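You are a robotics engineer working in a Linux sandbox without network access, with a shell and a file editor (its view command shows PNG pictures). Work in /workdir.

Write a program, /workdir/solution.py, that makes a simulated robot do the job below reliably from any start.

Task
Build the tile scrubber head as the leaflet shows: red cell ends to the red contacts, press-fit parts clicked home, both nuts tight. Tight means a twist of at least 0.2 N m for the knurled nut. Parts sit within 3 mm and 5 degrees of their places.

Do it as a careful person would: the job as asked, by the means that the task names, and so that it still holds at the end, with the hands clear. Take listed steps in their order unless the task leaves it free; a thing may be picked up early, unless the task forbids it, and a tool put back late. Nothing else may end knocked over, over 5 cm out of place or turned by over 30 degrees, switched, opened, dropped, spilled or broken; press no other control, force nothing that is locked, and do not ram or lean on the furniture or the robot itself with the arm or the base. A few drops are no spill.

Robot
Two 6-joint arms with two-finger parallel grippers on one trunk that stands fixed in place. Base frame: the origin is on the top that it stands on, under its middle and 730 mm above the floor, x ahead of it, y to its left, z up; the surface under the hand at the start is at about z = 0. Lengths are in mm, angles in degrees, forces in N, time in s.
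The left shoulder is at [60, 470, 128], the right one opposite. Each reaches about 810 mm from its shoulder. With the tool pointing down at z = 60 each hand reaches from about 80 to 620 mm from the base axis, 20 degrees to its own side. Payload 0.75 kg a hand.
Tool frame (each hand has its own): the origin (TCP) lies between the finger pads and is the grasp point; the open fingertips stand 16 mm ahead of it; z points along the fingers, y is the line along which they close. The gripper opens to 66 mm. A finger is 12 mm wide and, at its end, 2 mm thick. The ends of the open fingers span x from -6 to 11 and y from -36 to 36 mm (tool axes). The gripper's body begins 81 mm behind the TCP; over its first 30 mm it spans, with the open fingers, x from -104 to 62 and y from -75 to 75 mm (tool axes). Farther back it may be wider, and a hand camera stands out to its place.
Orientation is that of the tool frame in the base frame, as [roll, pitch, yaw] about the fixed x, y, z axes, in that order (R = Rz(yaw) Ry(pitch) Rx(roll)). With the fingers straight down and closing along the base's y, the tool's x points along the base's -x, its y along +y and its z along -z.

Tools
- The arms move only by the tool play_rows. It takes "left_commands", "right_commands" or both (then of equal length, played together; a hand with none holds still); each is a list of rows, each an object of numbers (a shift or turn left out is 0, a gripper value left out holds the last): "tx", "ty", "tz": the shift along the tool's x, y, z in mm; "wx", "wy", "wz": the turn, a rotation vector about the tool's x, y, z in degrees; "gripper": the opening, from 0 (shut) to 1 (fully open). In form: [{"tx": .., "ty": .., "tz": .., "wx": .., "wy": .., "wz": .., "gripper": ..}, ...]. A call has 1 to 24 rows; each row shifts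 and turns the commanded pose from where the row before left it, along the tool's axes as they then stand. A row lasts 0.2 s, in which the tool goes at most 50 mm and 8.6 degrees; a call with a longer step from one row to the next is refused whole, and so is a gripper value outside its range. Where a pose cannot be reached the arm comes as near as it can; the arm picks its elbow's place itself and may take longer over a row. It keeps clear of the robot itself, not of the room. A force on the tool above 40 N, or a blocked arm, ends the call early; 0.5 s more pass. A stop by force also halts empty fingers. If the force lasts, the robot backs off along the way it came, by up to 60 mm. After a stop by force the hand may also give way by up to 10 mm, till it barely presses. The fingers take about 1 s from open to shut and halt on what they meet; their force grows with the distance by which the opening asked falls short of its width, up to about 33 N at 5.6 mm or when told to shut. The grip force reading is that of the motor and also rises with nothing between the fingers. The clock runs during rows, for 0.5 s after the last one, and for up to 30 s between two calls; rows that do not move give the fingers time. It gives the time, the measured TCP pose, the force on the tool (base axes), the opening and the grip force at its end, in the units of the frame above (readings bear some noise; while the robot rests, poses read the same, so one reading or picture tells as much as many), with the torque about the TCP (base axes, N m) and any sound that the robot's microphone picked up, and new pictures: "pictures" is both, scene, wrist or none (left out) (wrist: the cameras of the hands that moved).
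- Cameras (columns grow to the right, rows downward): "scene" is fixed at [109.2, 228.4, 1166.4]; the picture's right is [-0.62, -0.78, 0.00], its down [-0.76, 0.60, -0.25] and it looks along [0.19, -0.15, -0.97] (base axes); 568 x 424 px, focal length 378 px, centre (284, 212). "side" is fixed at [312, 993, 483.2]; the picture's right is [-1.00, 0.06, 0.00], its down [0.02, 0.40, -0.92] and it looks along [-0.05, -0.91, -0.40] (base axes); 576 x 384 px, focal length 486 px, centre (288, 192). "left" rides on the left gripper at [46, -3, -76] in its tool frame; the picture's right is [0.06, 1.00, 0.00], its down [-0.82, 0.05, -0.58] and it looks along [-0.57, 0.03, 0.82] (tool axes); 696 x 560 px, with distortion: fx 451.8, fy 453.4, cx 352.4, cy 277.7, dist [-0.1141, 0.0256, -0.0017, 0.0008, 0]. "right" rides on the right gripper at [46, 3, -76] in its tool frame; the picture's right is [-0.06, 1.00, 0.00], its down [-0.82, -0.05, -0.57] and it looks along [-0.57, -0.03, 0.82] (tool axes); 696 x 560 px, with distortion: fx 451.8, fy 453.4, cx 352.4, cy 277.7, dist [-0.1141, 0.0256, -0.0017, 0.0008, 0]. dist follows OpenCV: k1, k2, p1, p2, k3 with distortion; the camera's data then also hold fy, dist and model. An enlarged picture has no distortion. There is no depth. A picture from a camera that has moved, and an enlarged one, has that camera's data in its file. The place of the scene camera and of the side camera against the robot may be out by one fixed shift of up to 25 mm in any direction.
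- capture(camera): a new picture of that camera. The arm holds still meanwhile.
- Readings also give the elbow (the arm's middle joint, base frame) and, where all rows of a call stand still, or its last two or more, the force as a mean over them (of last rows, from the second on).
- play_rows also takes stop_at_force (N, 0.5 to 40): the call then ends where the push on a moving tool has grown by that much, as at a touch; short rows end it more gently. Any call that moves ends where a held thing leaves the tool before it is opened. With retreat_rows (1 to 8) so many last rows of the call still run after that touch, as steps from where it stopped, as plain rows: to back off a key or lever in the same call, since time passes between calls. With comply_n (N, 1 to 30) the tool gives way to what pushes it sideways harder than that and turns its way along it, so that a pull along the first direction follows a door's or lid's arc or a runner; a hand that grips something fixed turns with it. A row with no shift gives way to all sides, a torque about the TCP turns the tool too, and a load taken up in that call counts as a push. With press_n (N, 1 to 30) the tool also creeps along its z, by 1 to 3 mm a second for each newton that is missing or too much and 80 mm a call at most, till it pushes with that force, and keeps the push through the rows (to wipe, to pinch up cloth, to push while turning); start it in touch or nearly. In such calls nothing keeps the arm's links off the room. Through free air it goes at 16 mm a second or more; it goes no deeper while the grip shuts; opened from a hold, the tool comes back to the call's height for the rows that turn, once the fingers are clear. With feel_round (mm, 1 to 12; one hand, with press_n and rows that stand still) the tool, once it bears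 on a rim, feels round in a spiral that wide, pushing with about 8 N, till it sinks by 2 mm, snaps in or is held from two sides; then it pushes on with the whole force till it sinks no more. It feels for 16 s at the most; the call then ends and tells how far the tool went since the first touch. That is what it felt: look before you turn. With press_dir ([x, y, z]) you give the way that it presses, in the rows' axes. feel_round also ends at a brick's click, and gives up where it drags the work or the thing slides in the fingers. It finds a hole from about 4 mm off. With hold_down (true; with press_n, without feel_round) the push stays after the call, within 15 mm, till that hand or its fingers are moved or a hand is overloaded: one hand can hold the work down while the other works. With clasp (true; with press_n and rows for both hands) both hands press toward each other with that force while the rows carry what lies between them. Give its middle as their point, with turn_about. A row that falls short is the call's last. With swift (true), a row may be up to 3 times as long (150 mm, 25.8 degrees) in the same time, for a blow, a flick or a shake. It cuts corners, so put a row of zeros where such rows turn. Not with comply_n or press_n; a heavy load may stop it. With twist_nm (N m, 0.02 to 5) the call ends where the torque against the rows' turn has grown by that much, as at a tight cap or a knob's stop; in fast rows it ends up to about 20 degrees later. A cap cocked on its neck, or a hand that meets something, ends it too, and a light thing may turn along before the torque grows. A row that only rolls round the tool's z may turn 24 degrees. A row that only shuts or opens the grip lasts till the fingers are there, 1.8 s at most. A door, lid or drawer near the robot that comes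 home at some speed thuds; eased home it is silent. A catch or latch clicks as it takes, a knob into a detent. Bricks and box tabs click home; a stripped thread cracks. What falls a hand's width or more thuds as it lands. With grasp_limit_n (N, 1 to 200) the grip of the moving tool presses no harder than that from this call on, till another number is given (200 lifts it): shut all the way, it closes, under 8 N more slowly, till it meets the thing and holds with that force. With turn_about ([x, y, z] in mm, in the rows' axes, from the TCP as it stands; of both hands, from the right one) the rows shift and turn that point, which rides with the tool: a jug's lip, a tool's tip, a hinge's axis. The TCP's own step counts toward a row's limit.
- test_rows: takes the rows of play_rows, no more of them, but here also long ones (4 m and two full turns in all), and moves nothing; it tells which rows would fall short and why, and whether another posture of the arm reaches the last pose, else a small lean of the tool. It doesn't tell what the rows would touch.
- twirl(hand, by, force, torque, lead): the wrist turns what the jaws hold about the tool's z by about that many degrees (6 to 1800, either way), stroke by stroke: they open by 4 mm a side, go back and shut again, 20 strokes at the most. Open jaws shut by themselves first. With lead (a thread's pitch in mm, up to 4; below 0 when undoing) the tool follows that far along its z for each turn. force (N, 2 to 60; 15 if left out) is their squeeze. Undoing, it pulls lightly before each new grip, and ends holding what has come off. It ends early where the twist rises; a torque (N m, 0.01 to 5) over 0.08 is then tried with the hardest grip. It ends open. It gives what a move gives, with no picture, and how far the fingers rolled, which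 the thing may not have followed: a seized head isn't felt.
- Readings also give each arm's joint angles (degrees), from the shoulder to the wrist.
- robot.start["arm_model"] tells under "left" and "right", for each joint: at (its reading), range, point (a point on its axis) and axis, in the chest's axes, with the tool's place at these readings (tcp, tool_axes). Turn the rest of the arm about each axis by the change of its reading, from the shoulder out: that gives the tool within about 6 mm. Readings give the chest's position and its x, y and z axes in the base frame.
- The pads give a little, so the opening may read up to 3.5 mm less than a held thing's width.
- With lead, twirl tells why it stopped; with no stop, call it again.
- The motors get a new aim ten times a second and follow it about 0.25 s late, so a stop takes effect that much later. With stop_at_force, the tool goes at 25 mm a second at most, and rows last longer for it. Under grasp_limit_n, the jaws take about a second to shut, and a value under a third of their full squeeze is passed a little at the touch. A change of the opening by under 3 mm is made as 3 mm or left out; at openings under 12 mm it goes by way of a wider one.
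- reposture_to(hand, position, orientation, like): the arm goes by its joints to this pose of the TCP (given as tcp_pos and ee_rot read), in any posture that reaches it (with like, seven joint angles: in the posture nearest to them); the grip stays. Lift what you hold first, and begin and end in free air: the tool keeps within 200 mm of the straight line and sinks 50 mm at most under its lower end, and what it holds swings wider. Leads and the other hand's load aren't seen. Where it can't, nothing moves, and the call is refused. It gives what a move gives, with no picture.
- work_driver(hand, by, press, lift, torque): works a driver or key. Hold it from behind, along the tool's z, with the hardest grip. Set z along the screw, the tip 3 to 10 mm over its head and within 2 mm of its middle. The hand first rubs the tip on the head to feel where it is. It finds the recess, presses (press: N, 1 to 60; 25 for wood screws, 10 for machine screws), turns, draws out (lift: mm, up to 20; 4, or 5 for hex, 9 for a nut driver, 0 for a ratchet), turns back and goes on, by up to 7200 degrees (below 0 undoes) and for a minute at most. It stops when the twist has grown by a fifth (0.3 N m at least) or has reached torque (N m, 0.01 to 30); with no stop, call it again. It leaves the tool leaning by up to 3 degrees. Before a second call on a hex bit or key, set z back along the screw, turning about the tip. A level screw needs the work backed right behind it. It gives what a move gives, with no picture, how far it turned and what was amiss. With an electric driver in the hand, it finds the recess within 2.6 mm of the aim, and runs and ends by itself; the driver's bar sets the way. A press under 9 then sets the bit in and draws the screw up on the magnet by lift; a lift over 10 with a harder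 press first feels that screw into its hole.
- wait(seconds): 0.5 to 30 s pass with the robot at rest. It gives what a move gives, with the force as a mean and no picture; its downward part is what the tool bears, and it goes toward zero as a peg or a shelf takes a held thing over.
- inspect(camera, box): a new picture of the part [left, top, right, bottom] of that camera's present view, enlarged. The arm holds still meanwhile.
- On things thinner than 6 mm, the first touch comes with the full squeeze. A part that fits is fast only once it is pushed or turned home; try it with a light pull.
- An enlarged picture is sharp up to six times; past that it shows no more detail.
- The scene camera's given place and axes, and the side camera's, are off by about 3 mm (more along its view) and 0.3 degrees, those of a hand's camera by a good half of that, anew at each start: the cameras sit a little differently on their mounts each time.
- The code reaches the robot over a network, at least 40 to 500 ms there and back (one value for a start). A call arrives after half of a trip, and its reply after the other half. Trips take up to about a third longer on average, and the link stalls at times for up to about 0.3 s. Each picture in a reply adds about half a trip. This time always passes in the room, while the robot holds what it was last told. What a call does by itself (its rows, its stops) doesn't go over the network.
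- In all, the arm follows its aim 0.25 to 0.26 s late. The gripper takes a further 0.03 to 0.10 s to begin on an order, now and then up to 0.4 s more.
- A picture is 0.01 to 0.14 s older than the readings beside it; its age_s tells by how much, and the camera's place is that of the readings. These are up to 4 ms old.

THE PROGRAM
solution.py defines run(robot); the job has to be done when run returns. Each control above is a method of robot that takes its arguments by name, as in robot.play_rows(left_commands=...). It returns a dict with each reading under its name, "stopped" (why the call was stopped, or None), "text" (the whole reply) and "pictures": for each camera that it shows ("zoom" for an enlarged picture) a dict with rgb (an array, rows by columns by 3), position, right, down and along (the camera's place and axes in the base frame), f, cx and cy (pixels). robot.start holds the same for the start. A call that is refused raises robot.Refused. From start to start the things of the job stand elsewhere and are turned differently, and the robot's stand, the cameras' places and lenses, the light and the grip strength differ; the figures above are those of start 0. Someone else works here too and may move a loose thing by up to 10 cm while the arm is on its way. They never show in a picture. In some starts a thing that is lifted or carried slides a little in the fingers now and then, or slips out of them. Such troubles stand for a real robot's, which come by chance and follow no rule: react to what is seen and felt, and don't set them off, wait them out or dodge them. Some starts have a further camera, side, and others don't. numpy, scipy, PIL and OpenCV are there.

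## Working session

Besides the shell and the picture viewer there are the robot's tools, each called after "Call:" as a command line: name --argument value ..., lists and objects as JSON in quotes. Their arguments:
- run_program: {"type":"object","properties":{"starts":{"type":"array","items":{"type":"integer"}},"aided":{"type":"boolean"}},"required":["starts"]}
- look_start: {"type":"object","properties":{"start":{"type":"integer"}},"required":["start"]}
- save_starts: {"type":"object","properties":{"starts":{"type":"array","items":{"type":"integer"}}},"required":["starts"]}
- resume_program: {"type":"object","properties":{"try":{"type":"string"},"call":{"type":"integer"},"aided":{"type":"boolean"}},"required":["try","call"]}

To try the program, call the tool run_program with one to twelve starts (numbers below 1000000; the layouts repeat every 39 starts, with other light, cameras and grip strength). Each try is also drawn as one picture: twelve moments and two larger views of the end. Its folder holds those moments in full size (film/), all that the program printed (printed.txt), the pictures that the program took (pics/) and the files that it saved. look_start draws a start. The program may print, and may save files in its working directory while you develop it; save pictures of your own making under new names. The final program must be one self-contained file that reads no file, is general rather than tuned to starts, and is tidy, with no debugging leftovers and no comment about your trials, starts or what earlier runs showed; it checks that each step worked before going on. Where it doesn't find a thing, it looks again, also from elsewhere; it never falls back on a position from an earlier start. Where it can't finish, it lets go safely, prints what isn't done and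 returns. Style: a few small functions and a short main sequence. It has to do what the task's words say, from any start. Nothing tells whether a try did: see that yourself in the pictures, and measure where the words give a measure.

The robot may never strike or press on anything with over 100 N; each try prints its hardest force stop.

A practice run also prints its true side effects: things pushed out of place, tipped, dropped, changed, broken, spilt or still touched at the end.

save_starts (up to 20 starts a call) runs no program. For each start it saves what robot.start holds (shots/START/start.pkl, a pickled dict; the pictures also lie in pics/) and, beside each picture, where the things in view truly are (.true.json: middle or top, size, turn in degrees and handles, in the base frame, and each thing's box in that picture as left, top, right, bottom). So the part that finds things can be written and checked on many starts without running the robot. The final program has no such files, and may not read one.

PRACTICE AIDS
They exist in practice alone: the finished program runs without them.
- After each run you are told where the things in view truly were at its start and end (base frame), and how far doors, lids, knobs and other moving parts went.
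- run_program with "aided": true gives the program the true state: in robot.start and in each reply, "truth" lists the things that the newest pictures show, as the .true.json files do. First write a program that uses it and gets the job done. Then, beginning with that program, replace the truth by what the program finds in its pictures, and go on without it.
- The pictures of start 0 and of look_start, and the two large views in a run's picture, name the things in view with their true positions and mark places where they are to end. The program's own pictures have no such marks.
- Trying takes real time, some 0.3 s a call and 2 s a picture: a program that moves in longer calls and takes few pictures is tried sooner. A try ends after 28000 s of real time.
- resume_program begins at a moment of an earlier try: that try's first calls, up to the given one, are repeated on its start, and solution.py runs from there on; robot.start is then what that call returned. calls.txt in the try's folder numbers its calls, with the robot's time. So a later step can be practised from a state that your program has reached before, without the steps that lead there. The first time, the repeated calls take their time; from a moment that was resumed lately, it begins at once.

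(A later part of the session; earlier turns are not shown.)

```bash
cd /workdir && cat src/i_work.py src/z_main.py src/g_plan.py
```

```text
# ---------------------------------------------------------------- handling the parts

def turned_spread(rotation, shift, angle):
    """Information matrix for standard deviations that are given along turned axes."""
    axes = np.kron(np.eye(2), rotation[:3, :3])
    return axes @ firmness(shift, angle) @ axes.T


def standing_off(arm, tool, ground):
    """A pose from which the hand's camera overlooks the place of a grip."""
    tools = np.array([shifted(tool, up * UP - back * tool[:3, 2]) for up, back in ((25, 45), (50, 15), (10, 45), (42, 0), (30, 0))])
    costs = posture_costs(arm, tools).clip(0, 50) + np.arange(len(tools)) + 60 * (headroom(ground.roomy, tools, BODY_POINTS) < 6)
    return tools[costs.argmin()]


def approach(bench, part, route):
    """Brings a hand over a loose part and measures it; gives the arm, the grip's pose and its width."""
    cost, arm, tool, width = route.pick(part.pose)
    for loyalty in (1, 2, 4, 8):
        if not np.isfinite(cost):
            raise Setback("no hand can take the part where it lies")
        bench.use(arm)
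        ground = bench.grounds()[arm]
        arm.travel(ground.roomy, arm.solve(standing_off(arm, tool, ground)), OPEN)
        if not bench.sight(arm, part, thorough=True):
            bench.phantoms = [*bench.phantoms[-1:], part]
            bench.loose.remove(part)
            raise Setback("the part is not where it was seen")
        last, (cost, arm, tool, width) = (arm, tool), route.pick(part.pose, (arm, tool), loyalty)
        if arm is last[0] and norm(gap(last[1], tool)) < 45 and np.isfinite(cost):
            return arm, tool, width
    raise Setback("the part is not seen the same way twice")


def pick(bench, part, route):
    """Takes a loose part; gives the arm that holds it."""
    arm, tool, width = approach(bench, part, route)
    terrain, before = route.grounds[arm].roomy, part.pose
    rise = np.clip(apply(before, part.kind.corners)[:, 2].max() + 3 - apply(tool, (PAD, 0, TIP))[2], 9, 24)
    arm.travel(terrain, arm.solve(shifted(tool, rise * UP)), min(width + 22, OPEN))
    if not bench.sight(arm, part, thorough=False):
        raise Setback("the part has moved")
    tool = matched(part.kind, part.pose, before) @ inv(before) @ tool
    room = [headroom(terrain, tool, FINGER_POINTS, width + more) for more in (10, 22)]
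    if room[1] < min(room[0] - 1, 2):
        arm.set_fingers(width + 10)
    arm.settle(shifted(tool, rise * UP), (3.5, 3.5, 20))
    arm.follow(arm.line(tool, 8))
    arm.settle(tool, (2.2, 2.2, 1.7))
    arm.set_fingers(0)
    if not width - 4.5 < arm.width < width + 7:
        raise Setback("the fingers missed the part")
    hold = inv(arm.tool()) @ part.pose
    arm.load, arm.hold = part, shifted(hold, (0, (inv(tool) @ part.pose)[1, 3] - hold[1, 3], 0))
    bench.loose.remove(part)
    arm.follow(arm.line(shifted(arm.tool(), 22 * UP), 8), free=False, look=True)
    check_hold(arm, bench.hand_view(arm), 1.5)
    return arm


def check_hold(arm, view, doubt, screens=()):
    """Measures how the part sits in the fingers; doubt is about how far (mm) it may have slid."""
    kind, tool = arm.load.kind, arm.tool()
    view.screens = arm.fingers() + list(screens)
    pose, stiffness = tool @ arm.hold, turned_spread(tool, (doubt, 0.4 * doubt, doubt), (doubt, 3 * doubt, 1.5 * doubt))
    fit = polish(view, kind, pose, stiffness)
    if fit.score < 0.5:
        pivot = tool @ frame((PAD, 0, TIP - 6))
        swung = np.array([pivot @ frame(rotation=ry(angle)) @ inv(pivot) @ pose for angle in range(-48, 49, 6)])
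        wider = search(view, kind, view.likeness(kind.colours), swung, 8.0, turned_spread(tool, (3, 1, 3), (2, 6, 4)), 5)
        fit = max(fit, wider, key=lambda fit: fit.evidence)
    if fit.score > 0.3:
        arm.hold = inv(tool) @ matched(kind, fit.pose, pose)
    return fit


def set_down(bench, arm, placing, ground):
    """Stands the part on the table."""
    part = arm.load
    arm.travel(ground.roomy, arm.solve(shifted(placing, 12 * UP) @ inv(arm.hold)))
    check_hold(arm, bench.hand_view(arm), 0.7)
    arm.follow(arm.line(shifted(placing, -2 * UP) @ inv(arm.hold), 3), push=3, free=False)
    part.pose = placing
    bench.loose.append(part)
    arm.let_go(arm.width + 14, 20)


def measure(bench, arm, placing):
    """How high the part in the hand is over its placing in the assembly, from a fresh picture."""
    view, middle = bench.hand_view(arm), arm.load.kind.middle
    bench.register(arm, view)
    check_hold(arm, view, 0.7, [(bench.assembly(), np.eye(4), -0.3)])
    return apply(arm.tool() @ arm.hold - placing, middle)[2]


def line_up(bench, arm, mouth, ground):
    """Holds the part so that a dip of the arm brings it into the mouth of its seat; gives its height over the mouth."""
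    kind = arm.load.kind
    foot, within = frame(kind.middle * (kind is CELL)), 0.8 if kind is PINION else 1.2
    arm.travel(ground.roomy, arm.raised(arm.solve(mouth @ inv(arm.hold)), 12))
    for attempt in range(8):
        height = measure(bench, arm, mouth)
        landing = arm.tool(arm.raised(arm.joints, -height)) @ arm.hold
        miss = gap(landing @ foot, matched(kind, mouth, landing) @ foot)
        if norm(miss[:2]) + 0.4 * kind.radius * math.radians(norm(miss[3:])) < within + 0.15 * attempt and -1.5 < height < 14:
            return height
        hover = arm.tool(arm.raised(arm.solve(mouth @ inv(arm.hold)), 5))
        arm.stroke(hover, (arm.hold @ foot)[:3, 3], min(1.3, 40 / kind.radius), look=True)
    raise Setback("the part does not come to rest over its seat")


def wiggle(arm, goal, push):
    """Leads the tool round a small circle about a nearby pose while it pushes down."""
    circuit = [shifted(goal, 1.2 * np.array([math.cos(angle), math.sin(angle), 0])) for angle in np.arange(9) * math.pi / 3]
    arm.follow(arm.solve(np.array([*circuit, goal])), push=push, free=False, look=True)


def enter(bench, arm, seat, placing, ground):
    """Brings the part in the hand into the mouth of its seat; gives its height over the seat."""
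    mouth, way = shifted(placing, seat.depth * UP), min(seat.depth, 4 if seat.kind is NUT else 8)
    for _ in range(3):
        arm.dip(line_up(bench, arm, mouth, ground) + way, 2)
        height = measure(bench, arm, mouth)
        if height > -3:
            wiggle(arm, shifted(mouth, -way * UP) @ inv(arm.hold), 2)
            height = measure(bench, arm, mouth)
        if height < -3:
            return height + seat.depth
        arm.let_go(None, 12)
    raise Setback("the part does not go into its seat")


def press_home(bench, arm, seat, placing, height):
    """Slides the part down its seat and, if it is a press fit, pushes till it clicks."""
    arm.sounds = ""
    if height > 3:
        arm.follow(arm.line(shifted(placing, -UP) @ inv(arm.hold), 4), push=4, free=False, look=True)
        height = measure(bench, arm, placing)
    if height > 2 + 2 * seat.clicks:
        wiggle(arm, placing @ inv(arm.hold), 8)
        height = measure(bench, arm, placing)
    for push in (9, 15, 21, 27) * seat.clicks:
        if "snap" not in arm.sounds:
            arm.dip(1, push)
            height = measure(bench, arm, placing)
    if height > 3:
        raise Setback("the part does not go home")


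def seated_pose(bench, arm, seat, pose):
    """The fit of a part that the hand has left at its seat."""
    view = bench.hand_view(arm)
    bench.register(arm, view)
    view.screens.append((bench.assembly(), np.eye(4), -0.3))
    return polish(view, seat.kind, pose, firmness((0.3, 0.3, 2), (2, 2, 5)))


def insert(bench, arm, seat, placing, ground):
    """Brings the part in the hand to its seat, lets go and checks that it stays there."""
    part = arm.load
    press_home(bench, arm, seat, placing, enter(bench, arm, seat, placing, ground))
    part.pose = arm.tool() @ arm.hold
    arm.let_go(arm.width + 7, 25)
    fit = seated_pose(bench, arm, seat, part.pose)
    miss = gap(matched(seat.kind, placing, fit.pose), fit.pose)
    if fit.score > 0.4 and (miss[2] > 3 or norm(miss[3:]) > 4.5):
        part.pose = fit.pose
        bench.loose.append(part)
        raise Setback("the part did not stay in its seat")
    part.pose = matched(seat.kind, placing, fit.pose)
    bench.fitted.append(part)


def over_stud(arm, seat):
    """The most upright joint angles, rolled all the way back, at which the tool's axis runs through the tightened nut."""
    middle = apply(seat.pose, (0, 0, 11))
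    heading = math.degrees(math.atan2(*(middle + arm.origin - shoulder(arm.hand))[1::-1]))
    joints = arm.solve(np.array([frame(middle, rz(heading) @ ry(180 - tilt)) @ frame((5 - TIP) * UP) for tilt in range(20)]))
    return np.r_[joints[np.argmax(joints[:, 2] > 35), :5], -150 * arm.side]


def run_down(bench, arm, seat, height):
    """Turns a nut that is this high over its seat, stroke by stroke, till the twist rises."""
    for _ in range(10):
        sink = min(height, 1.7)
        stopped, height = arm.roll(300, 24, 0, sink, grasp_limit_n=12, twist_nm=0.15), height - sink
        arm.roll(-150 - arm.side * arm.aim[5], 24, 36, look=True, grasp_limit_n=200)
        if seated_pose(bench, arm, seat, shifted(seat.pose, height * UP)).pose[2, 3] < seat.pose[2, 3] + 1.5 and stopped:
            return


def tighten(arm):
    return arm.roll(66, 3, 0, twist_nm=0.33)


def screw_down(bench, arm, seat, placing, ground):
    """Sets the nut in the hand on its stud, runs it down and tightens it."""
    part = arm.load
    enter(bench, arm, seat, placing, ground)
    arm.dip(2, 3)
    height = measure(bench, arm, placing)
    arm.let_go(36, 12)
    joints = over_stud(arm, seat)
    arm.travel(ground.roomy, arm.raised(joints, height + 14))
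    bench.register(arm, bench.hand_view(arm))
    start = arm.tool(arm.raised(over_stud(arm, seat), height))
    arm.stroke(start)
    arm.settle(start, (1, 1, 2))
    run_down(bench, arm, seat, height)
    tighten(arm)
    arm.let_go(36, 25)
    part.pose = seated_pose(bench, arm, seat, placing).pose
    arm.follow(arm.line(shifted(arm.tool(), 40 * UP), 20), free=False)
    arm.reposture(arm.joints)
    bench.fitted.append(part)


def free_spot(bench):
    """A place on the table, before the board, with the most room round it."""
    spots = np.array(box([-212], range(-120, 121, 30), [TABLE]))
    crowd = [sum(norm(part.middle - spot) < part.kind.radius + 90 for part in bench.loose) + abs(abs(spot[1]) - 60) / 1e3 for spot in spots]
    return spots[np.argmin(crowd)]


def fit_part(bench, seat):
    """Brings a part of the seat's kind to that seat."""
    arm = next((arm for arm in bench.arms if arm.load), None)
    if not arm:
        bench.find(seat.kind)
    part = arm.load if arm else min((part for part in bench.loose if part.kind is seat.kind), key=lambda part: norm(part.middle - seat.pose[:3, 3]))
    route = Route(seat, bench.grounds(part), free_spot(bench))
    for _ in range(5):
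        arm = arm if arm and arm.load else pick(bench, part, route)
        placing, final = route.place(arm)
        if final:
            return (screw_down if seat.kind is NUT else insert)(bench, arm, seat, placing, route.grounds[arm])
        set_down(bench, arm, placing, route.grounds[arm])
    raise Setback("the part could not be turned the right way up")
# ---------------------------------------------------------------- the job

def recover(bench):
    """After a setback, lifts the busy hand clear and, unless it still holds its part, looks the bench over anew."""
    arm = bench.busy
    if arm:
        arm.let_go(None if arm.load and arm.width > 2.5 else max(arm.width + 8, 30), 45)
        arm.reposture(arm.joints)
    if not (arm and arm.load):
        bench.survey()


def persist(bench, step, *details, tries=4):
    """Does a step, and after a setback tries it again."""
    for attempt in range(tries):
        try:
            if attempt:
                recover(bench)
            return step(*details)
        except Setback as setback:
            trouble = setback
    raise trouble


def run(robot):
    bench = Bench(robot)
    try:
        for arm in bench.arms:
            arm.reposture(PARK)
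        persist(bench, bench.survey)
        for arm in bench.arms:
            persist(bench, bench.calibrate, arm)
        for seat in bench.seats:
            persist(bench, fit_part, bench, seat)
    except Setback as setback:
        print(f"Stopped: {setback}. Not fitted:", ", ".join(seat.kind.name for seat in bench.seats[len(bench.fitted):]) or "all parts")
    bench.use(None)
# ---------------------------------------------------------------- choosing grips

Grips = collections.namedtuple("Grips", "poses widths costs")  # poses of the tool in the part's frame
REGRIP = 7.0
SLANTS = np.array([frame((PAD, 0, TIP - 5 - 0.1 * abs(roll)), rx(roll) @ rz(spin)) @ frame((-PAD, 0, 5 - TIP))
                   for roll in range(-20, 21, 10) for spin in range(-20, 21, 10)])


class Ground:
    """The terrain that a hand has to clear, with a tight and a roomy margin."""

    def __init__(self, terrain):
        self.tight, self.roomy = terrain.grown(2), terrain.grown(6)


@functools.cache
def grips_of(kind):
    """All ways to hold a part by its handles; the cost grows as the pads' hold gets shorter."""
    found = []
    for handle in kind.handles:
        anchors = np.linspace(handle.low + 3.5, handle.high - 3, 2 + (handle.high - handle.low > 12))
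        fingers = FINGER_POINTS + np.outer(np.sign(FINGER_POINTS[:, 1]), (0, handle.width / 2 + 1.5, 0))
        for pitch, anchor, depth in itertools.product(np.arange(-180, 180, 7.5), anchors, (2.2, 6)):
            tool = frame(anchor * UP, ry(180 + pitch)) @ frame((-PAD, 0, depth - TIP))
            x, _, z = apply(inv(tool), np.outer(np.arange(handle.low + 0.25, handle.high, 0.5), UP)).T
            hold = 0.5 * np.sum((z < TIP) & (z > -TIP) & (np.abs(x - PAD) < 5 + 0.18 * (TIP - z)))
            tool = handle.pose @ tool
            if hold > 3.5 and kind.rough.depth_of(apply(tool, fingers)).max() < -0.6:
                shallow = depth < 3 and abs(math.sin(math.radians(pitch))) > 0.3
                found.append((tool, handle.width, handle.cost + 5 * max(0, 1 - hold / 12) ** 2 + shallow))
    return Grips(*map(np.array, zip(*found)))


def slanted(grips):
    """Each grip with each of the slants, for a part that lies where no square grip reaches it."""
    poses = (grips.poses[:, None] @ SLANTS).reshape(-1, 4, 4)
    amiss = norm(norm(SLANTS[:, :3, :3] - np.eye(3)))
    return Grips(poses, np.repeat(grips.widths, len(SLANTS)), (grips.costs[:, None] + 12 * amiss).ravel())


def posture_costs(arm, tools):
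    """How awkward each tool pose is for the arm; infinite outside its joints' ranges."""
    joints = arm.solve(tools)
    crowding = np.maximum(0, 1 - np.minimum(joints - LOWEST, HIGHEST - joints) / 15)
    skyward = np.maximum(0, tools[..., 2, :3] @ arm.mount[:3, 2] + 0.6)
    costs = 2 * (crowding ** 2).sum(axis=-1) + (joints[..., 3] / 50) ** 2 + 3 * skyward + (tools[..., 2, 1] / 0.3) ** 2
    return np.where((crowding < 1).all(axis=-1), costs, np.inf)


def grip_costs(arm, kind, placings, grips, ground, seat=None, slack=0.0):
    """For each placing (they differ in yaw and place only) and each grip: the least cost, and the spin that has it."""
    local = kind.spins[:, None] @ grips.poses
    first, widths = placings[0] @ local, np.broadcast_to(grips.widths, local.shape[:2])
    usable = (first[..., 2, 2] < -0.46) & (np.abs(first[..., 2, 1]) < 0.36)
    own = Terrain([(kind.rough, placings[0])]).grown(2)
    usable[usable] = np.minimum(headroom(own, first[usable], FINGER_POINTS, widths[usable] + 12),
                                headroom(own, first[usable], BODY_POINTS)) > 0.7 - slack
    tools = placings[:, None] @ local[usable]
    tilts = np.degrees(np.arccos(np.minimum(-tools[..., 2, 2], 1)))
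    costs = (posture_costs(arm, tools) + posture_costs(arm, frame(UP * (seat.depth + 14 if seat else 30)) @ tools)) / 2 + (tilts / 30) ** 2
    if seat:
        costs += (tilts / 30) ** 2 + (np.maximum(0, tilts - (5 if kind is NUT else 25)) / 8) ** 2
    reached = np.isfinite(costs)
    tools, openings = tools[reached], np.broadcast_to(widths[usable] + (5 if seat else 10), costs.shape)[reached]
    height = np.minimum(headroom(ground.tight, tools, FINGER_POINTS, openings), headroom(ground.roomy, tools, BODY_POINTS))
    cramped = headroom(ground.roomy, tools, FINGER_POINTS, openings) < np.minimum(height - 1, 2)
    costs[reached] += np.where(height > 0.7 - slack, 1.5 * cramped + 0.8 * np.maximum(0, 2.5 - height), np.inf)
    table = np.full((len(placings), *usable.shape), np.inf)
    table[:, usable] = costs
    return table.min(axis=1), table.argmin(axis=1)


class Route:
    """The cheapest way for a part to its seat: straight there, or by setting it down and taking it anew."""

    def __init__(self, seat, grounds, spot):
        self.seat, self.kind, self.grounds, self.spot = seat, seat.kind, grounds, spot
        self.grips = grips_of(self.kind)
        self.final = {arm: self.costs(arm, seat.pose[None], seat=seat)[0][0] for arm in grounds}

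    def costs(self, arm, placings, grips=None, **options):
        return grip_costs(arm, self.kind, placings, grips or self.grips, self.grounds[arm], **options)

    def stages(self):
        """For each of the part's rests, its placings at the free spot."""
        stages = [posed(self.kind, self.spot, self.kind.headings(rest, 30)) for rest in self.kind.rests]
        for placings in stages:
            placings[:, 2, 3] += self.spot[2] - apply(placings[0], self.kind.corners)[:, 2].min()
        return stages

    def onward(self):
        """The cost that remains with each grip of each arm, and from each placing at the free spot."""
        tables = {arm: np.vstack([self.costs(arm, placings)[0] for placings in self.stages]) for arm in self.grounds}
        held = self.final
        for _ in range(3):
            lying = REGRIP + np.min([tables[arm] + self.grips.costs + held[arm] for arm in tables], axis=(0, 2))
            held = {arm: np.minimum(self.final[arm], (tables[arm] + lying[:, None]).min(axis=0)) for arm in tables}
        return held, lying

    def pick(self, pose, favourite=None, loyalty=1.0):
        """Cost, arm, tool pose and width of the best grip on a part at this pose; a favourite arm and tool pose count so much."""
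        def best(grips, remaining, slack=0.0):
            options = []
            for arm in self.grounds:
                (costs,), (spins,) = self.costs(arm, pose[None], grips, slack=slack)
                tools = pose @ self.kind.spins[spins] @ grips.poses
                total = costs + grips.costs + np.repeat(remaining[arm], len(costs) // len(remaining[arm]))
                if favourite:
                    total += loyalty * (3 * (arm is not favourite[0]) + np.minimum(norm(norm(tools[:, :3, :3] - favourite[1][:3, :3])), 1))
                options.append((total.min(), arm, tools[total.argmin()], grips.widths[total.argmin()]))
            return min(options, key=lambda option: option[0])

        choice = best(self.grips, self.final)
        if choice[0] > REGRIP + 5:
            choice = best(self.grips, self.onward[0])
        return choice if np.isfinite(choice[0]) else best(slanted(self.grips), self.onward[0], 1.0)

    def place(self, arm):
        """Where the part in this hand goes next, and whether that is its seat."""
        grip = Grips(inv(arm.hold)[None], np.array([arm.width + 1]), None)
        (cost,), (spin,) = self.costs(arm, self.seat.pose[None], grip, seat=self.seat, slack=4.0)
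        if cost[0] > REGRIP + 4:
            costs, spins = (np.concatenate(column)[:, 0] for column in zip(*(self.costs(arm, p, grip, slack=2.5) for p in self.stages)))
            costs = costs + self.onward[1]
            if costs.min() < cost[0]:
                return np.vstack(self.stages)[costs.argmin()] @ self.kind.spins[spins[costs.argmin()]], False
        if not np.isfinite(cost[0]):
            raise Setback("there is no way to set the part down as it is held")
        return self.seat.pose @ self.kind.spins[spin[0]], True
```

```bash
cd /workdir && cat src/c_view.py dev/hooks.py dev/fake.py dev/build.py dev/tsurvey.py dev/ev.py
```

```text
# ---------------------------------------------------------------- pictures and model fits

TONES = np.array([[0.33, 0.33, 0.33], [1.3, -1.3, 0.0], [0.55, 0.55, -1.1]], np.float32)
PALETTE = {  # lightness, redness and yellowness, against the board's
    "board": [(0, 0, 0), (-0.6, 0.02, 0.05), (-0.3, 0.2, 0.05)],
    "table": [(0.1, -0.1, -0.21), (-0.25, -0.09, -0.18), (-0.7, -0.07, -0.14)],
    "grey": [(0.1, -0.24, -0.42), (-0.1, -0.24, -0.42)],
    "dark": [(-0.35, -0.22, -0.39), (-0.7, -0.22, -0.39), (-1.2, -0.17, -0.3)],
    "white": [(0.15, -0.18, -0.3), (0.45, -0.19, -0.31), (0.5, -0.23, -0.4)],
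    "yellow": [(0, 0.05, 0.55), (-0.1, 0.03, 1.0), (-0.7, 0.08, 0.55), (0.4, -0.05, 0.45)],
    "orange": [(-0.2, 0.54, 0.74), (-0.5, 0.62, 1.1), (0.1, 0.38, 0.4)],
    "red": [(-0.42, 1.09, 0.24), (0, 0.6, -0.05)],
    "green": [(-0.45, -1.1, -0.24), (-0.1, -0.8, -0.25)],
    "blue": [(-0.1, -0.65, -1.05), (0.3, -0.4, -0.75)],
    "teal": [(-0.2, -1.03, -0.76), (-0.8, -0.85, -0.6)],
}
TONE_STEP, TONE_CELLS = np.array([0.08, 0.025, 0.025], np.float32), np.array([41, 121, 121])


@functools.cache
def colour_table():
    """The index of the nearest palette colour for each cell of tones."""
    names = np.array([index for index, tones in enumerate(PALETTE.values()) for _ in tones], np.uint8)
    cells = (np.moveaxis(np.indices(TONE_CELLS), 0, -1) - TONE_CELLS // 2) * TONE_STEP
    weights = [0.3, 1, 1]
    return names[cKDTree(np.vstack(list(PALETTE.values())) * weights).query(cells * weights)[1]]


class View:
    """One picture with its camera's pose, the board's tone in that camera, and what stands in the way."""

    def __init__(self, picture, pose=None, screens=(), board=None):
        self.rgb, self.screens, self.board = picture["rgb"], list(screens), board
        self.pose = camera_pose(picture) if pose is None else pose
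        self.focal = np.array([picture["f"], picture.get("fy", picture["f"])])
        self.centre = np.array([picture["cx"], picture["cy"]]) - 0.5
        self.distortion = np.array(picture.get("dist", np.zeros(5)), float)
        self.size = np.array(self.rgb.shape[1::-1])
        self.tones = np.log(cv2.GaussianBlur(self.rgb.astype(np.float32), (0, 0), 0.9) + 14) @ TONES.T
        self.slopes = [cv2.Sobel(self.tones, cv2.CV_32F, x, 1 - x, scale=1 / 8) for x in (1, 0)]
        self.grain = float(np.median(norm(self.slopes[0][::4, ::4])))
        self._blurred = {}

    def move(self, correction):
        """Moves the camera, and the screens that ride with it."""
        self.pose = correction @ self.pose
        self.screens = [(shape, correction @ pose, margin) for shape, pose, margin in self.screens]

    def blurred(self, stride):
        """The slopes, spread so far that a search with this stride misses no edge."""
        if stride not in self._blurred:
            sigma = 0.5 * stride
            self._blurred[stride] = [cv2.GaussianBlur(s, (0, 0), sigma) * math.sqrt(1 + sigma) for s in self.slopes]
        return self._blurred[stride]

    def tone_at(self, points):
        """The commonest warm tone at these points."""
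        x, y = self.pixels(points[self.shows(points)]).astype(int).T
        tones = self.tones[y, x]
        kin = (norm((tones[:, None] - tones)[..., 1:]) < 0.05) & (tones[:, 2] > 0.15)
        return np.median(tones[kin[kin.sum(axis=1).argmax()]], axis=0)

    def colours(self):
        """Each pixel's index in the palette."""
        cells = np.clip((self.tones - self.board) / TONE_STEP + TONE_CELLS / 2, 0, TONE_CELLS - 1).astype(np.int16)
        return colour_table()[cells[..., 0], cells[..., 1], cells[..., 2]]

    def sharp(self):
        """1 where a pixel lies on a clear edge."""
        return np.float32(np.hypot(*(norm(slope) for slope in self.slopes)) > 0.02 + 3 * self.grain)

    def likeness(self, colours):
        """Each pixel's value in a table of colours, -1 for other colours and 0 where the view is blocked."""
        like = np.array([colours.get(name, -1) for name in PALETTE], np.float32)[self.colours]
        for shape, pose, _ in self.screens:
            self.paint(like, shape, pose, 0)
        return like

    def paint(self, canvas, shape, pose, value):
        for solid in shape.solids:
            fill(canvas, self.pixels(apply(pose, solid)), value)

    def pixels(self, points):
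        local = apply(inv(self.pose), points)
        flat = local[..., :2] / np.maximum(local[..., 2:], 5.0)
        x, y = flat[..., 0], flat[..., 1]
        k1, k2, p1, p2, _ = self.distortion
        square = np.minimum(x * x + y * y, 2.0)
        skew = np.stack([2 * p1 * x * y + p2 * (square + 2 * x * x), p1 * (square + 2 * y * y) + 2 * p2 * x * y], -1)
        return (flat * (1 + k1 * square + k2 * square ** 2)[..., None] + skew) * self.focal + self.centre

    def on_plane(self, pixels, z):
        """Where the rays through these pixels meet the level plane at height z."""
        flat = cv2.undistortPoints(((np.reshape(pixels, (-1, 1, 2)) - self.centre) / self.focal), np.eye(3), self.distortion)
        rays = np.c_[flat[:, 0], np.ones(len(flat))] @ self.pose[:3, :3].T
        return self.pose[:3, 3] + rays * ((z - self.pose[2, 3]) / np.minimum(rays[:, 2], -0.05))[:, None]

    def scale_at(self, point):
        """Pixels for one millimetre at this point."""
        return self.focal[0] / max((point - self.pose[:3, 3]) @ self.pose[:3, 2], 20.0)

    def shows(self, points, border=4):
        pixels = self.pixels(points)
        inside = ((pixels > border) & (pixels < self.size - 1 - border)).all(axis=1)
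        for shape, pose, margin in self.screens:
            back = inv(pose)
            inside[inside] = ~shape.hides(apply(back, self.pose[:3, 3]), apply(back, points[inside]), margin)
        return inside

    def visible_edges(self, shape, pose):
        """Indices, and point, tangent and weight, of the shape's edge samples that the camera sees."""
        eye = apply(inv(pose), self.pose[:3, 3])
        edges = shape.candidates(eye)
        endwise = np.abs((unit(eye - edges[:, :3]) * edges[:, 3:6]).sum(1)) > 0.94
        index = np.flatnonzero((edges[:, 6] > 0) & ~endwise)
        index = index[self.shows(apply(pose, edges[index, :3]))]
        index = index[~shape.hides(eye, edges[index, :3])]
        return index, edges[index]

    def trace(self, edges, pose):
        """World points, pixels and picture normals of edge samples."""
        points = apply(pose, edges[:, :3])
        pixels = self.pixels(points)
        along = unit(self.pixels(points + 0.2 * edges[:, 3:6] @ pose[:3, :3].T) - pixels)
        return points, pixels, along[:, ::-1] * [1, -1]

    def strength(self, pixels, normals, slopes=None):
        """From 0 to 1, how clear an edge with these normals lies at these pixels (samples x offsets)."""
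        grid = pixels.astype(np.float32)
        gx, gy = (cv2.remap(s, grid, None, cv2.INTER_LINEAR) for s in slopes or self.slopes)
        nx, ny = normals[:, 0, None, None].astype(np.float32), normals[:, 1, None, None].astype(np.float32)
        across, along = norm(gx * nx + gy * ny), norm(gx * ny - gy * nx)
        clear = np.maximum(across - 0.9 * along - 0.5 * self.grain, 0)
        return clear / (clear + 0.02 + self.grain)

    def match(self, pixels, normals, reach):
        """Offset along each normal to the best edge within reach, and that edge's strength."""
        offsets = np.arange(-math.ceil(reach) - 1, math.ceil(reach) + 1.1, 0.5 if reach < 6 else 1.0)
        profile = self.strength(pixels[:, None] + offsets[:, None] * normals[:, None], normals)
        before, middle, after = profile[:, :-2], profile[:, 1:-1], profile[:, 2:]
        peaks = middle * ((middle >= before) & (middle > after))
        best = np.argmax(peaks * np.exp(-0.5 * (offsets[1:-1] / (0.6 * reach)) ** 2), axis=1)
        before, middle, after, peak = (a[np.arange(len(best)), best] for a in (before, middle, after, peaks))
        vertex = np.clip(0.5 * (before - after) / np.minimum(before - 2 * middle + after, -1e-6), -0.5, 0.5)
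        return offsets[1:-1][best] + vertex * (offsets[1] - offsets[0]), peak

    def pull(self, points, normals, pivot):
        """How far each edge sample moves along its normal for each unit of a `nudged` step about pivot."""
        pixels = self.pixels(points)
        shift = np.stack([((self.pixels(points + 0.1 * axis) - pixels) * normals).sum(1) * 10 for axis in np.eye(3)], 1)
        return np.c_[shift, np.radians(np.cross(points - pivot, shift))]


def fill(canvas, pixels, value):
    cv2.fillConvexPoly(canvas, cv2.convexHull((pixels * 8).astype(np.int32)), value, shift=3)


def camera_pose(picture):
    axes = np.column_stack([picture["right"], picture["down"], picture["along"]])
    return frame(picture["position"], Rotation.from_matrix(axes).as_matrix())


class Fit:
    """A shape's pose in a picture, the share and the length (mm) of its edges that agree, and their information matrix."""

    def __init__(self, pose, score=0.0, evidence=-1e3, information=np.zeros((6, 6))):
        self.pose, self.score, self.evidence, self.information = pose, score, evidence, information


def refine(view, shape, pose, prior, stiffness, reaches=(8, 5, 3, 2, 2)):
    """Pulls a pose onto the picture's edges; stiffness is the information matrix of the prior pose."""
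    for reach in reaches:
        _, edges = view.visible_edges(shape, pose)
        if len(edges) < 12:
            return Fit(pose)
        points, pixels, normals = view.trace(edges, pose)
        offsets, strength = view.match(pixels, normals, reach)
        pull, step, off = view.pull(points, normals, pose[:3, 3]), np.zeros(6), gap(prior, pose)
        for width in (0.6 * reach, 0.4 * reach, 0.3 * reach):
            weight = edges[:, 6] * strength / (1 + ((offsets - pull @ step) / width) ** 2) ** 2
            information = (pull.T * weight) @ pull / max(1.0, 0.15 * reach ** 2)
            drive = (pull.T * weight) @ offsets / max(1.0, 0.15 * reach ** 2)
            step = np.linalg.solve(information + stiffness, drive - stiffness @ off)
        pose = nudged(pose, step)
    agreement = strength * np.exp(-0.5 * ((offsets - pull @ step) / 1.2) ** 2)
    cell = max(2.0, shape.spacing * view.scale_at(pose[:3, 3]))
    _, index, crowd = np.unique((pixels // cell) @ [1, 4096], return_inverse=True, return_counts=True)
    evidence = ((agreement - 0.25) / crowd[index]).sum() * cell / view.scale_at(pose[:3, 3])
    return Fit(pose, float(np.average(agreement, weights=edges[:, 6])), evidence, information)


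def firmness(shift, angle):
    """Information matrix for these standard deviations, in mm and degrees."""
    return np.diag(1 / np.r_[np.broadcast_to(shift, 3), np.broadcast_to(angle, 3)].astype(float) ** 2)


def best_shifts(view, shape, pose, reach, stride, count=1):
    """Scores and pixel shifts of the best places for the shape's edges within reach pixels."""
    _, edges = view.visible_edges(shape, pose)
    if len(edges) < 12:
        return []
    edges = edges[::max(1, len(edges) // 150)]
    _, pixels, normals = view.trace(edges, pose)
    steps = np.arange(-(reach // stride), reach // stride + 1) * stride
    shifts = np.stack(np.meshgrid(steps, steps), -1).reshape(-1, 2)
    scores = edges[:, 6] @ view.strength(pixels[:, None] + shifts, normals, view.blurred(stride)) / edges[:, 6].sum()
    table = scores.reshape(len(steps), -1).astype(np.float32)
    peaks = np.flatnonzero(table == cv2.dilate(table, np.ones((3, 3))))
    return [(scores[i], shifts[i]) for i in peaks[np.argsort(-scores[peaks])][:count]]

# ======== development hooks
import pickle,time,traceback
np.set_printoptions(precision=1,suppress=True,linewidth=200)
WALL=[];CALLS=[];EVENTS=[];LINES=[];NOW=[0.0];BENCH=[None]
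def say(*a): LINES.append('%4d %6.1f '%(len(CALLS),NOW[0])+' '.join(str(x) for x in a))
class Rec:
    def __init__(s,r): s.r=r;s.start=r.start;s.Refused=r.Refused
    def __getattr__(s,name):
        def call(**k):
            r=getattr(s.r,name)(**k);NOW[0]=r.get('time',NOW[0]);WALL.append(time.time())
            rec={a:b for a,b in r.items() if a!='pictures'};rec['pictures']={c:{a:b for a,b in p.items() if a!='rgb'} for c,p in (r.get('pictures') or {}).items()}
            CALLS.append((name,k,rec))
            if r.get('stopped'): say('STOPPED',r['stopped'])
            if 'out of reach' in r['text']: say('REACH')
            if r.get('heard'): say('HEARD',r['heard'])
            return r
        return call
def wrap(owner,name,after=None,before=None):
    f=owner[name] if isinstance(owner,dict) else getattr(owner,name)
    def g(*a,**k):
        c=before(*a,**k) if before else None
        try: r=f(*a,**k)
        except Setback as e:
            if not getattr(e,'said',0): say('SETBACK in',name,e);e.said=1
            raise
        if after: after(r,c,*a,**k)
        return r
    if isinstance(owner,dict): owner[name]=g
    else: setattr(owner,name,g)
G=globals();LASTFIT=[None];LASTVIEW=[None]
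def ev(tag,arm,view,items,**k):
    EVENTS.append(dict(tag=tag,call=view.call,hand=arm.hand,pose=view.pose.copy(),tool=arm.tool(),width=arm.width,board=view.board,items=[(n,p.copy()) for n,p in items],
      fitted=[(p.kind.name,p.pose.copy()) for p in BENCH[0].fitted],errors=arm.errors.copy(),joints=arm.joints,origin=arm.origin,**k))
def _hv(v,c,b,a): v.call=len(CALLS);LASTVIEW[0]=v
wrap(Bench,'hand_view',_hv)
wrap(Arm,'learn',lambda r,c,a,fit,*x:LASTFIT.__setitem__(0,fit))
def _reg(r,c,b,a,v): say('  register',r,'s%.2f'%LASTFIT[0].score if r else '',gap(c,a.tool()));ev('register',a,v,[],ok=r,prior=c)
wrap(Bench,'register',_reg,lambda b,a,v:a.tool())
FITS=[]
for n in ('search','recognise'): wrap(G,n,lambda r,c,*a,**k:FITS.append(r))
def _sight(r,c,b,a,p,thorough):
    f=max(FITS[-1:],key=lambda f:f.merit);say('  sight',p.kind.name,r,'T' if thorough else '','m%.2f s%.2f'%(f.merit,f.score),'tilt %.0f'%tilt_of(p.pose),p.middle,'moved',p.middle-apply(c[0],p.kind.middle),'arm',gap(c[1],a.tool()))
    ev('sight',a,LASTVIEW[0],[(p.kind.name,p.pose)],ok=r,prior=c[0],thorough=thorough,loose=[(q.kind.name,q.pose.copy()) for q in b.loose if q is not p]);FITS.clear()
wrap(Bench,'sight',_sight,lambda b,a,p,thorough:(p.pose.copy(),a.tool()))
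def _hold(f,c,a,v,*x):
    P=a.tool()@a.hold;say('  hold s%.2f'%f.score,'slid',gap(c,a.hold),'at',P[:3,3],'ax',P[:2,2]*57.3,'F',np.array(a.reply.get(a.hand+'_contact_force')),'w%.1f'%a.width)
    ev('hold',a,v,[(a.load.kind.name,P)],prior=a.tool()@c,score=f.score)
wrap(G,'check_hold',_hold,lambda a,*x:a.hold.copy())
wrap(G,'approach',lambda r,c,b,p,route:say(' grip',r[0].hand,'w%.0f tooltilt %.0f'%(r[2],180-tilt_of(r[1])),'q',r[0].solve(r[1]).round()))
wrap(Route,'place',lambda r,c,route,a:say(' place','SEAT' if r[1] else 'STAGE tilt %.0f'%tilt_of(r[0]),'tooltilt %.0f'%(180-tilt_of(r[0]@inv(a.hold))),'q',a.solve(r[0]@inv(a.hold)).round()))
wrap(Arm,'stroke',lambda r,c,a,goal,point=(0,0,TIP),*x,**k:say('  stroke from',c,'to',apply(a.tool()-goal,point),gap(goal,a.tool())[3:]),lambda a,goal,point=(0,0,TIP),*x,**k:apply(a.tool()-goal,point))
wrap(Arm,'dip',lambda r,c,a,depth,push,*x:say('  dip %.1f push %d'%(depth,push),'went',a.tool()[:3,3]-c),lambda a,*x:a.tool()[:3,3])
wrap(Arm,'let_go',lambda r,c,a,o,rise:say('  let go',o,'w%.1f'%a.width))
wrap(Arm,'roll',lambda r,c,a,angle,*x,**k:say('  roll %.0f'%angle,x,k,'J6 %.1f aim %.1f'%(a.joints[5],a.aim[5]),'tip',apply(a.tool(),(0,0,TIP)),'w%.1f'%a.width,'M',a.reply.get(a.hand+'_moment'),'F',a.reply.get(a.hand+'_contact_force'),a.reply.get(a.hand+'_finger_force')))
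wrap(G,'wiggle',lambda r,c,*x:say('  wiggle'))
wrap(G,'line_up',lambda r,c,*x:say(' lined up h %.1f'%r))
wrap(Arm,'set_fingers',lambda r,c,a,o:say('  fingers %.0f -> %.1f'%(o,a.width),'tip',apply(a.tool(),(PAD,0,TIP))))
def _seated(f,c,b,a,seat,*x): say('  SEATED s%.2f'%f.score,gap(seat.pose,matched(seat.kind,f.pose,seat.pose)));ev('seated',a,LASTVIEW[0],[(seat.kind.name,f.pose)],seat=seat.pose)
wrap(G,'seated_pose',_seated)
wrap(G,'fit_part',None,lambda b,seat:say('PART',seat.kind.name,seat.pose[:3,3],'cpu %.0f'%time.process_time()))
wrap(Bench,'survey',lambda r,c,b:say('survey origin',b.origin,'missing',[k.name for g in KIN for k in b.missing(g)]))
for n in ('pick','set_down','recover','enter','press_home','insert','screw_down'): wrap(G,n)
def _init(r,c,b,robot): BENCH[0]=b
wrap(Bench,'__init__',_init)
_persist=persist;START=[None]
def persist(bench,step,*d,**k):
    if step is fit_part and PLAN.get(START[0]) is not None and [s is d[1] for s in bench.seats].index(True) not in PLAN[START[0]]: return
    if step is fit_part and KEEP_GOING:
        try: return _persist(bench,step,*d,tries=TRIES)
        except Setback as e:
            say('GAVE UP',e)
            for a in bench.arms:
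                if a.load: raise
            return recover(bench)
    return _persist(bench,step,*d,**k)
_run=run
def run(robot):
    key=np.r_[robot.start['left_tcp_pos'],robot.start['right_tcp_pos'],robot.start['pictures']['scene']['position']]
    START[0]=next((s for s,k in KEYS.items() if norm(key-k)<.3),None)
    try: _run(Rec(robot))
    except Exception: say(traceback.format_exc());print(traceback.format_exc()[-600:])
    finally:
        say('END cpu %.0f wall %.0f'%(time.process_time(),WALL[-1]-WALL[0]),[a.lags.round(2).tolist() for a in BENCH[0].arms]);open('trace.txt','w').write('\n'.join(LINES)+'\n')
        pickle.dump(dict(wall=WALL,calls=CALLS,events=EVENTS,truth=robot.start.get('truth'),mounts={a.hand:a.mount for a in BENCH[0].arms}),open('log.pkl','wb'))
exec(open('/workdir/dev/lib.py').read());exec(open('/workdir/src/z_main.py').read())
class Fake:
    def __init__(s,start):
        s.start=start;s.T={h:rpose(start,h) for h in SIDE};s.w={h:66. for h in SIDE};s.t=0;s.n=0;s.catch=10;s.worst=99
    def reply(s):
        r=dict(stopped=None,text='twist',heard='snap',pictures={h:None for h in SIDE},time=s.t);s.n+=1;s.t+=.8
        for h in SIDE:
            r[h+'_tcp_pos']=s.T[h][:3,3];r[h+'_ee_rot']=Rotation.from_matrix(s.T[h][:3,:3]).as_euler('xyz',degrees=True);r[h+'_gripper_width']=s.w[h]
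            r[h+'_contact_force']=r[h+'_mean force']=r[h+'_moment']=[0,0,0]
        return r
    def play_rows(s,**k):
        for h in SIDE:
            assert len(k.get(h+'_commands',[]))<=24
            for r in k.get(h+'_commands',[]):
                t=np.array([r.get(a,0) for a in ('tx','ty','tz')]);w=np.array([r.get(a,0) for a in ('wx','wy','wz')])
                assert norm(t)<=50 and norm(w)<=(8.6 if norm(t) or norm(w[:2]) else 24)
                s.T[h]=s.T[h]@frame(t,turn(w));s.t+=.2
                if 'gripper' in r: s.w[h]=66*r['gripper'] or s.catch
                q=inverse(h,s.T[h]);e=forward(h,q)
                if norm(gap(e[0],s.T[h]))>.01 or (q<LOWEST-8).any() or (q>HIGHEST+6).any(): print('   RANGE',h,q)
                if e[1][2][1]-B.origin[1]<-560 if B.origin is not None else 0: print('   ELBOW',e[1][2])
        return s.reply()
    def reposture_to(s,hand,position,orientation,like): s.T[hand]=frame(position,Rotation.from_euler('xyz',orientation,degrees=True).as_matrix());return s.reply()
    def twirl(s,**k): return s.reply()
LAGS=LAGS*0;SPRING=SPRING*1e3
KINDS={k.name:k for g in KIN for k in g}
def survey(b):
    d=pickle.load(open(f'/workdir/tmp/survey{S}.pkl','rb'));b.origin=d[-1]
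    for a in b.arms: a.origin=b.origin
    if not b.seats: b.loose=[Part(KINDS[n],p) for n,p in d[:-1]];b.seats=leaflet_steps([-1,-1])
class V:
    screens=[]
    def tone_at(s,p): return 0
Bench.survey=survey;Bench.hand_view=lambda b,a:(a.picture(),V())[1];Bench.register=lambda b,a,v:True
Bench.sight=lambda b,a,p,thorough:(a.picture(),True)[1];Bench.spot_parts=lambda *a:None
def check_hold(arm,view,doubt,screens=()): return Fit(arm.tool()@arm.hold,1)
def seated_pose(b,a,seat,pose): return Fit(seat.pose,1)
_ap=approach
def approach(b,p,r):
    a,t,w=_ap(b,p,r);b.robot.catch=w-1
    h=inv(p.pose)@t
    print('  pick %s tilt %.0f at %s: %s w%.0f tooltilt %.0f inhand %.0f q'%(p.kind.name,tilt_of(p.pose),p.middle.round(),a.hand,w,180-tilt_of(t),180-tilt_of(h)),a.solve(t).round(),'cost %.1f'%r.pick(p.pose)[0]);return a,t,w
_pl=Route.place
def place(r,a):
    p,f=_pl(r,a);t=p@inv(a.hold);print('     ->','seat' if f else 'stage tilt %.0f'%tilt_of(p),'tooltilt %.0f'%(180-tilt_of(t)),a.solve(t).round(),'t=%.0f cpu %.0f'%(a.robot.t,time.process_time()-T0));return p,f
Route.place=place
for S in map(int,sys.argv[1:]):
    print('START',S);T0=time.process_time()
    L=pickle.load(open(f'/workdir/runs/010_start{S}/log.pkl','rb'));R=Fake(L['start']);B=Bench(R)
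    for a in B.arms: a.reposture(PARK)
    B.survey()
    for a in B.arms: B.calibrate(a)
    for seat in B.seats:
        try: fit_part(B,seat)
        except Setback as e:
            print('  SETBACK',seat.kind.name,e)
            for a in B.arms: a.load=None
    print(' end t=%.0f calls %d cpu %.0f'%(R.t,R.n,time.process_time()-T0))
"""build.py [final] | build.py "{start:[seat indices]}" [extra.py]"""
import glob,sys,pickle,numpy as np
parts=[open(f).read().strip('\n') for f in sorted(glob.glob('/workdir/src/[a-z]_*.py'))]
s='\n\n\n'.join(parts)+'\n'
if sys.argv[1]!='final':
    keys={}
    for f in glob.glob('/workdir/shots/*/start.pkl'):
        r=pickle.load(open(f,'rb'));keys[int(f.split('/')[-2])]=[float(x) for x in np.r_[r['left_tcp_pos'],r['right_tcp_pos'],r['pictures']['scene']['position']]]
    plan=eval(sys.argv[1])
    s+='\nKEYS=%r\nPLAN=%r\nKEEP_GOING=%r;TRIES=2\n'%({k:v for k,v in keys.items() if k in plan},plan,bool(plan))+open('/workdir/dev/hooks.py').read()
    for f in sys.argv[2:]: s+='\n'+open(f).read()
compile(s,'solution.py','exec');open('/workdir/solution.py','w').write(s);print(len(s.splitlines()),'lines')
exec(open('/workdir/dev/lib.py').read())
class Stub:
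    def __init__(s,L): s.start=L['start'];s.L=L
    def capture(s,camera): return s.L['park']
def enlarged(robot,scene,points): return robot.L['mosaic']
def bench_of(s):
    L=pickle.load(open(f'/workdir/runs/010_start{s}/log.pkl','rb'))
    b=Bench(Stub(L));b.survey();return b,L
if __name__=='__main__':
  for s in map(int,sys.argv[1:]):
    t=time.time();b,L=bench_of(s);print('start',s,'origin',b.origin,'%.1fs'%(time.time()-t),'missing',[k.name for g in KIN for k in b.missing(g)],[x.pose[2,:3] @ [0,1,0] for x in b.seats[3:5]])
    tr=L['start']['truth'];D=[]
    for T in tr:
        c=[p for p in b.loose if p.kind.name.split()[-1] in T['name'] and p.kind.name.split()[0] in T['name']]
        if not c: print('  none for',T['name']);continue
        p=min(c,key=lambda p:norm(p.middle+b.origin-T['centre']));D.append((T,p,p.middle+b.origin-T['centre']))
    m=np.median([d for *_,d in D],axis=0);print('  shift',m)
    for T,p,d in D:
        tl=tilt_of(p.pose)-(90 if p.kind is CELL else 0)
        if norm(d-m*[1,1,0])>4 or abs(tl-T['tilt'])>4: print('  ',T['name'],d-m*[1,1,0],'tilt %.0f true %.0f'%(tl,T['tilt']),p.middle)
    pickle.dump([(p.kind.name,p.pose) for p in b.loose]+[b.origin],open(f'/workdir/tmp/survey{s}.pkl','wb'))
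exec(open('/workdir/dev/lib.py').read())
import json
KINDS={k.name:k for g in KIN for k in g}
class Run:
    def __init__(s,name):
        s.dir='/workdir/runs/%s_start%s'%tuple(name.split(':'));L=pickle.load(open(s.dir+'/log.pkl','rb'));s.__dict__.update(L)
    def pic(s,call,cam):
        p=dict(s.calls[call-1][2]['pictures'][cam]);k=sum(cam in c[2]['pictures'] for c in s.calls[:call-1])
        f=sorted((int(f.split('/')[-1].split('_')[0]),f) for f in glob.glob('%s/pics/*_%s.png'%(s.dir,cam)) if '/000_' not in f)[k][1];p['rgb']=cv2.imread(f)[:,:,::-1].copy();return p
    def view(s,e):
        scr=[(sh,e['tool']@frame((0,k*e['width']/2,0)),1.2) for sh,k in zip(FINGERS,(-1,1))]
        v=View(s.pic(e['call'],e['hand']),e['tool']@s.mounts[e['hand']] if e['tag']!='sight' else e['pose'],scr,e['board']);return v
    def assembly(s,e): return Group([(HOUSING,np.eye(4))]+[(KINDS[n].rough,p) for n,p in e['fitted']])
    def true_origin(s):
        c=[t for t in s.truth if t['name']=='battery cell'][0]['centre'];return np.array([round((c[0]+123-45)/50)*50+45,round((c[1]-60-5)/50)*50+5,17.])
    def true(s,e,name,near):
        T=[t for t in s.calls[e['call']-1][2].get('truth',[]) if t['name']==name]
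        if not T: return None
        t=dict(min(T,key=lambda t:norm(np.array(t['centre'])-s.true_origin()-near)));t['at']=np.array(t['centre'])-s.true_origin();return t
def crop(v,im,point,half,k):
    x,y=(v.pixels(point)*k).astype(int);h=int(half*k);im=np.pad(im,((2000,2000),(2000,2000),(0,0)));x,y=np.clip([x,y],-1000,2400)+2000
    return im[y-h:y+h,x-h:x+h].copy()
def show(specs,cols=4,size=400,tags=('sight','hold','seated'),full=False):
    ims=[]
    for spec in specs:
        name,calls=spec.rsplit(':',1);R=Run(name)
        for c in map(int,calls.split(',')):
            E=[e for e in R.events if e['call']==c and e['tag'] in tags] or [e for e in R.events if e['call']==c]
            e=E[-1];v=R.view(e);items=[(KINDS[n].shape,p) for n,p in e['items']]
            im=draw(v,items+([(R.assembly(e),np.eye(4),(0,255,0))] if e['tag']!='sight' and full else []),k=2)
            if items and not full:
                K=KINDS[e['items'][0][0]];m=apply(items[0][1],K.middle);im=crop(v,im,m,min(280,1.7*K.radius*v.scale_at(m)),2)
            im=cv2.resize(im,(size,size if not full else size*560//696),interpolation=cv2.INTER_AREA);cv2.putText(im,'%s:%d %s'%(name,c,e['tag']),(4,14),0,.5,(255,255,255));ims.append(im)
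    sheet(ims,cols)
if __name__=='__main__':
    a=[x for x in sys.argv[1:] if x!='full'];show(a,*((3,620) if 'full' in sys.argv else (5,360)),full='full' in sys.argv)
```

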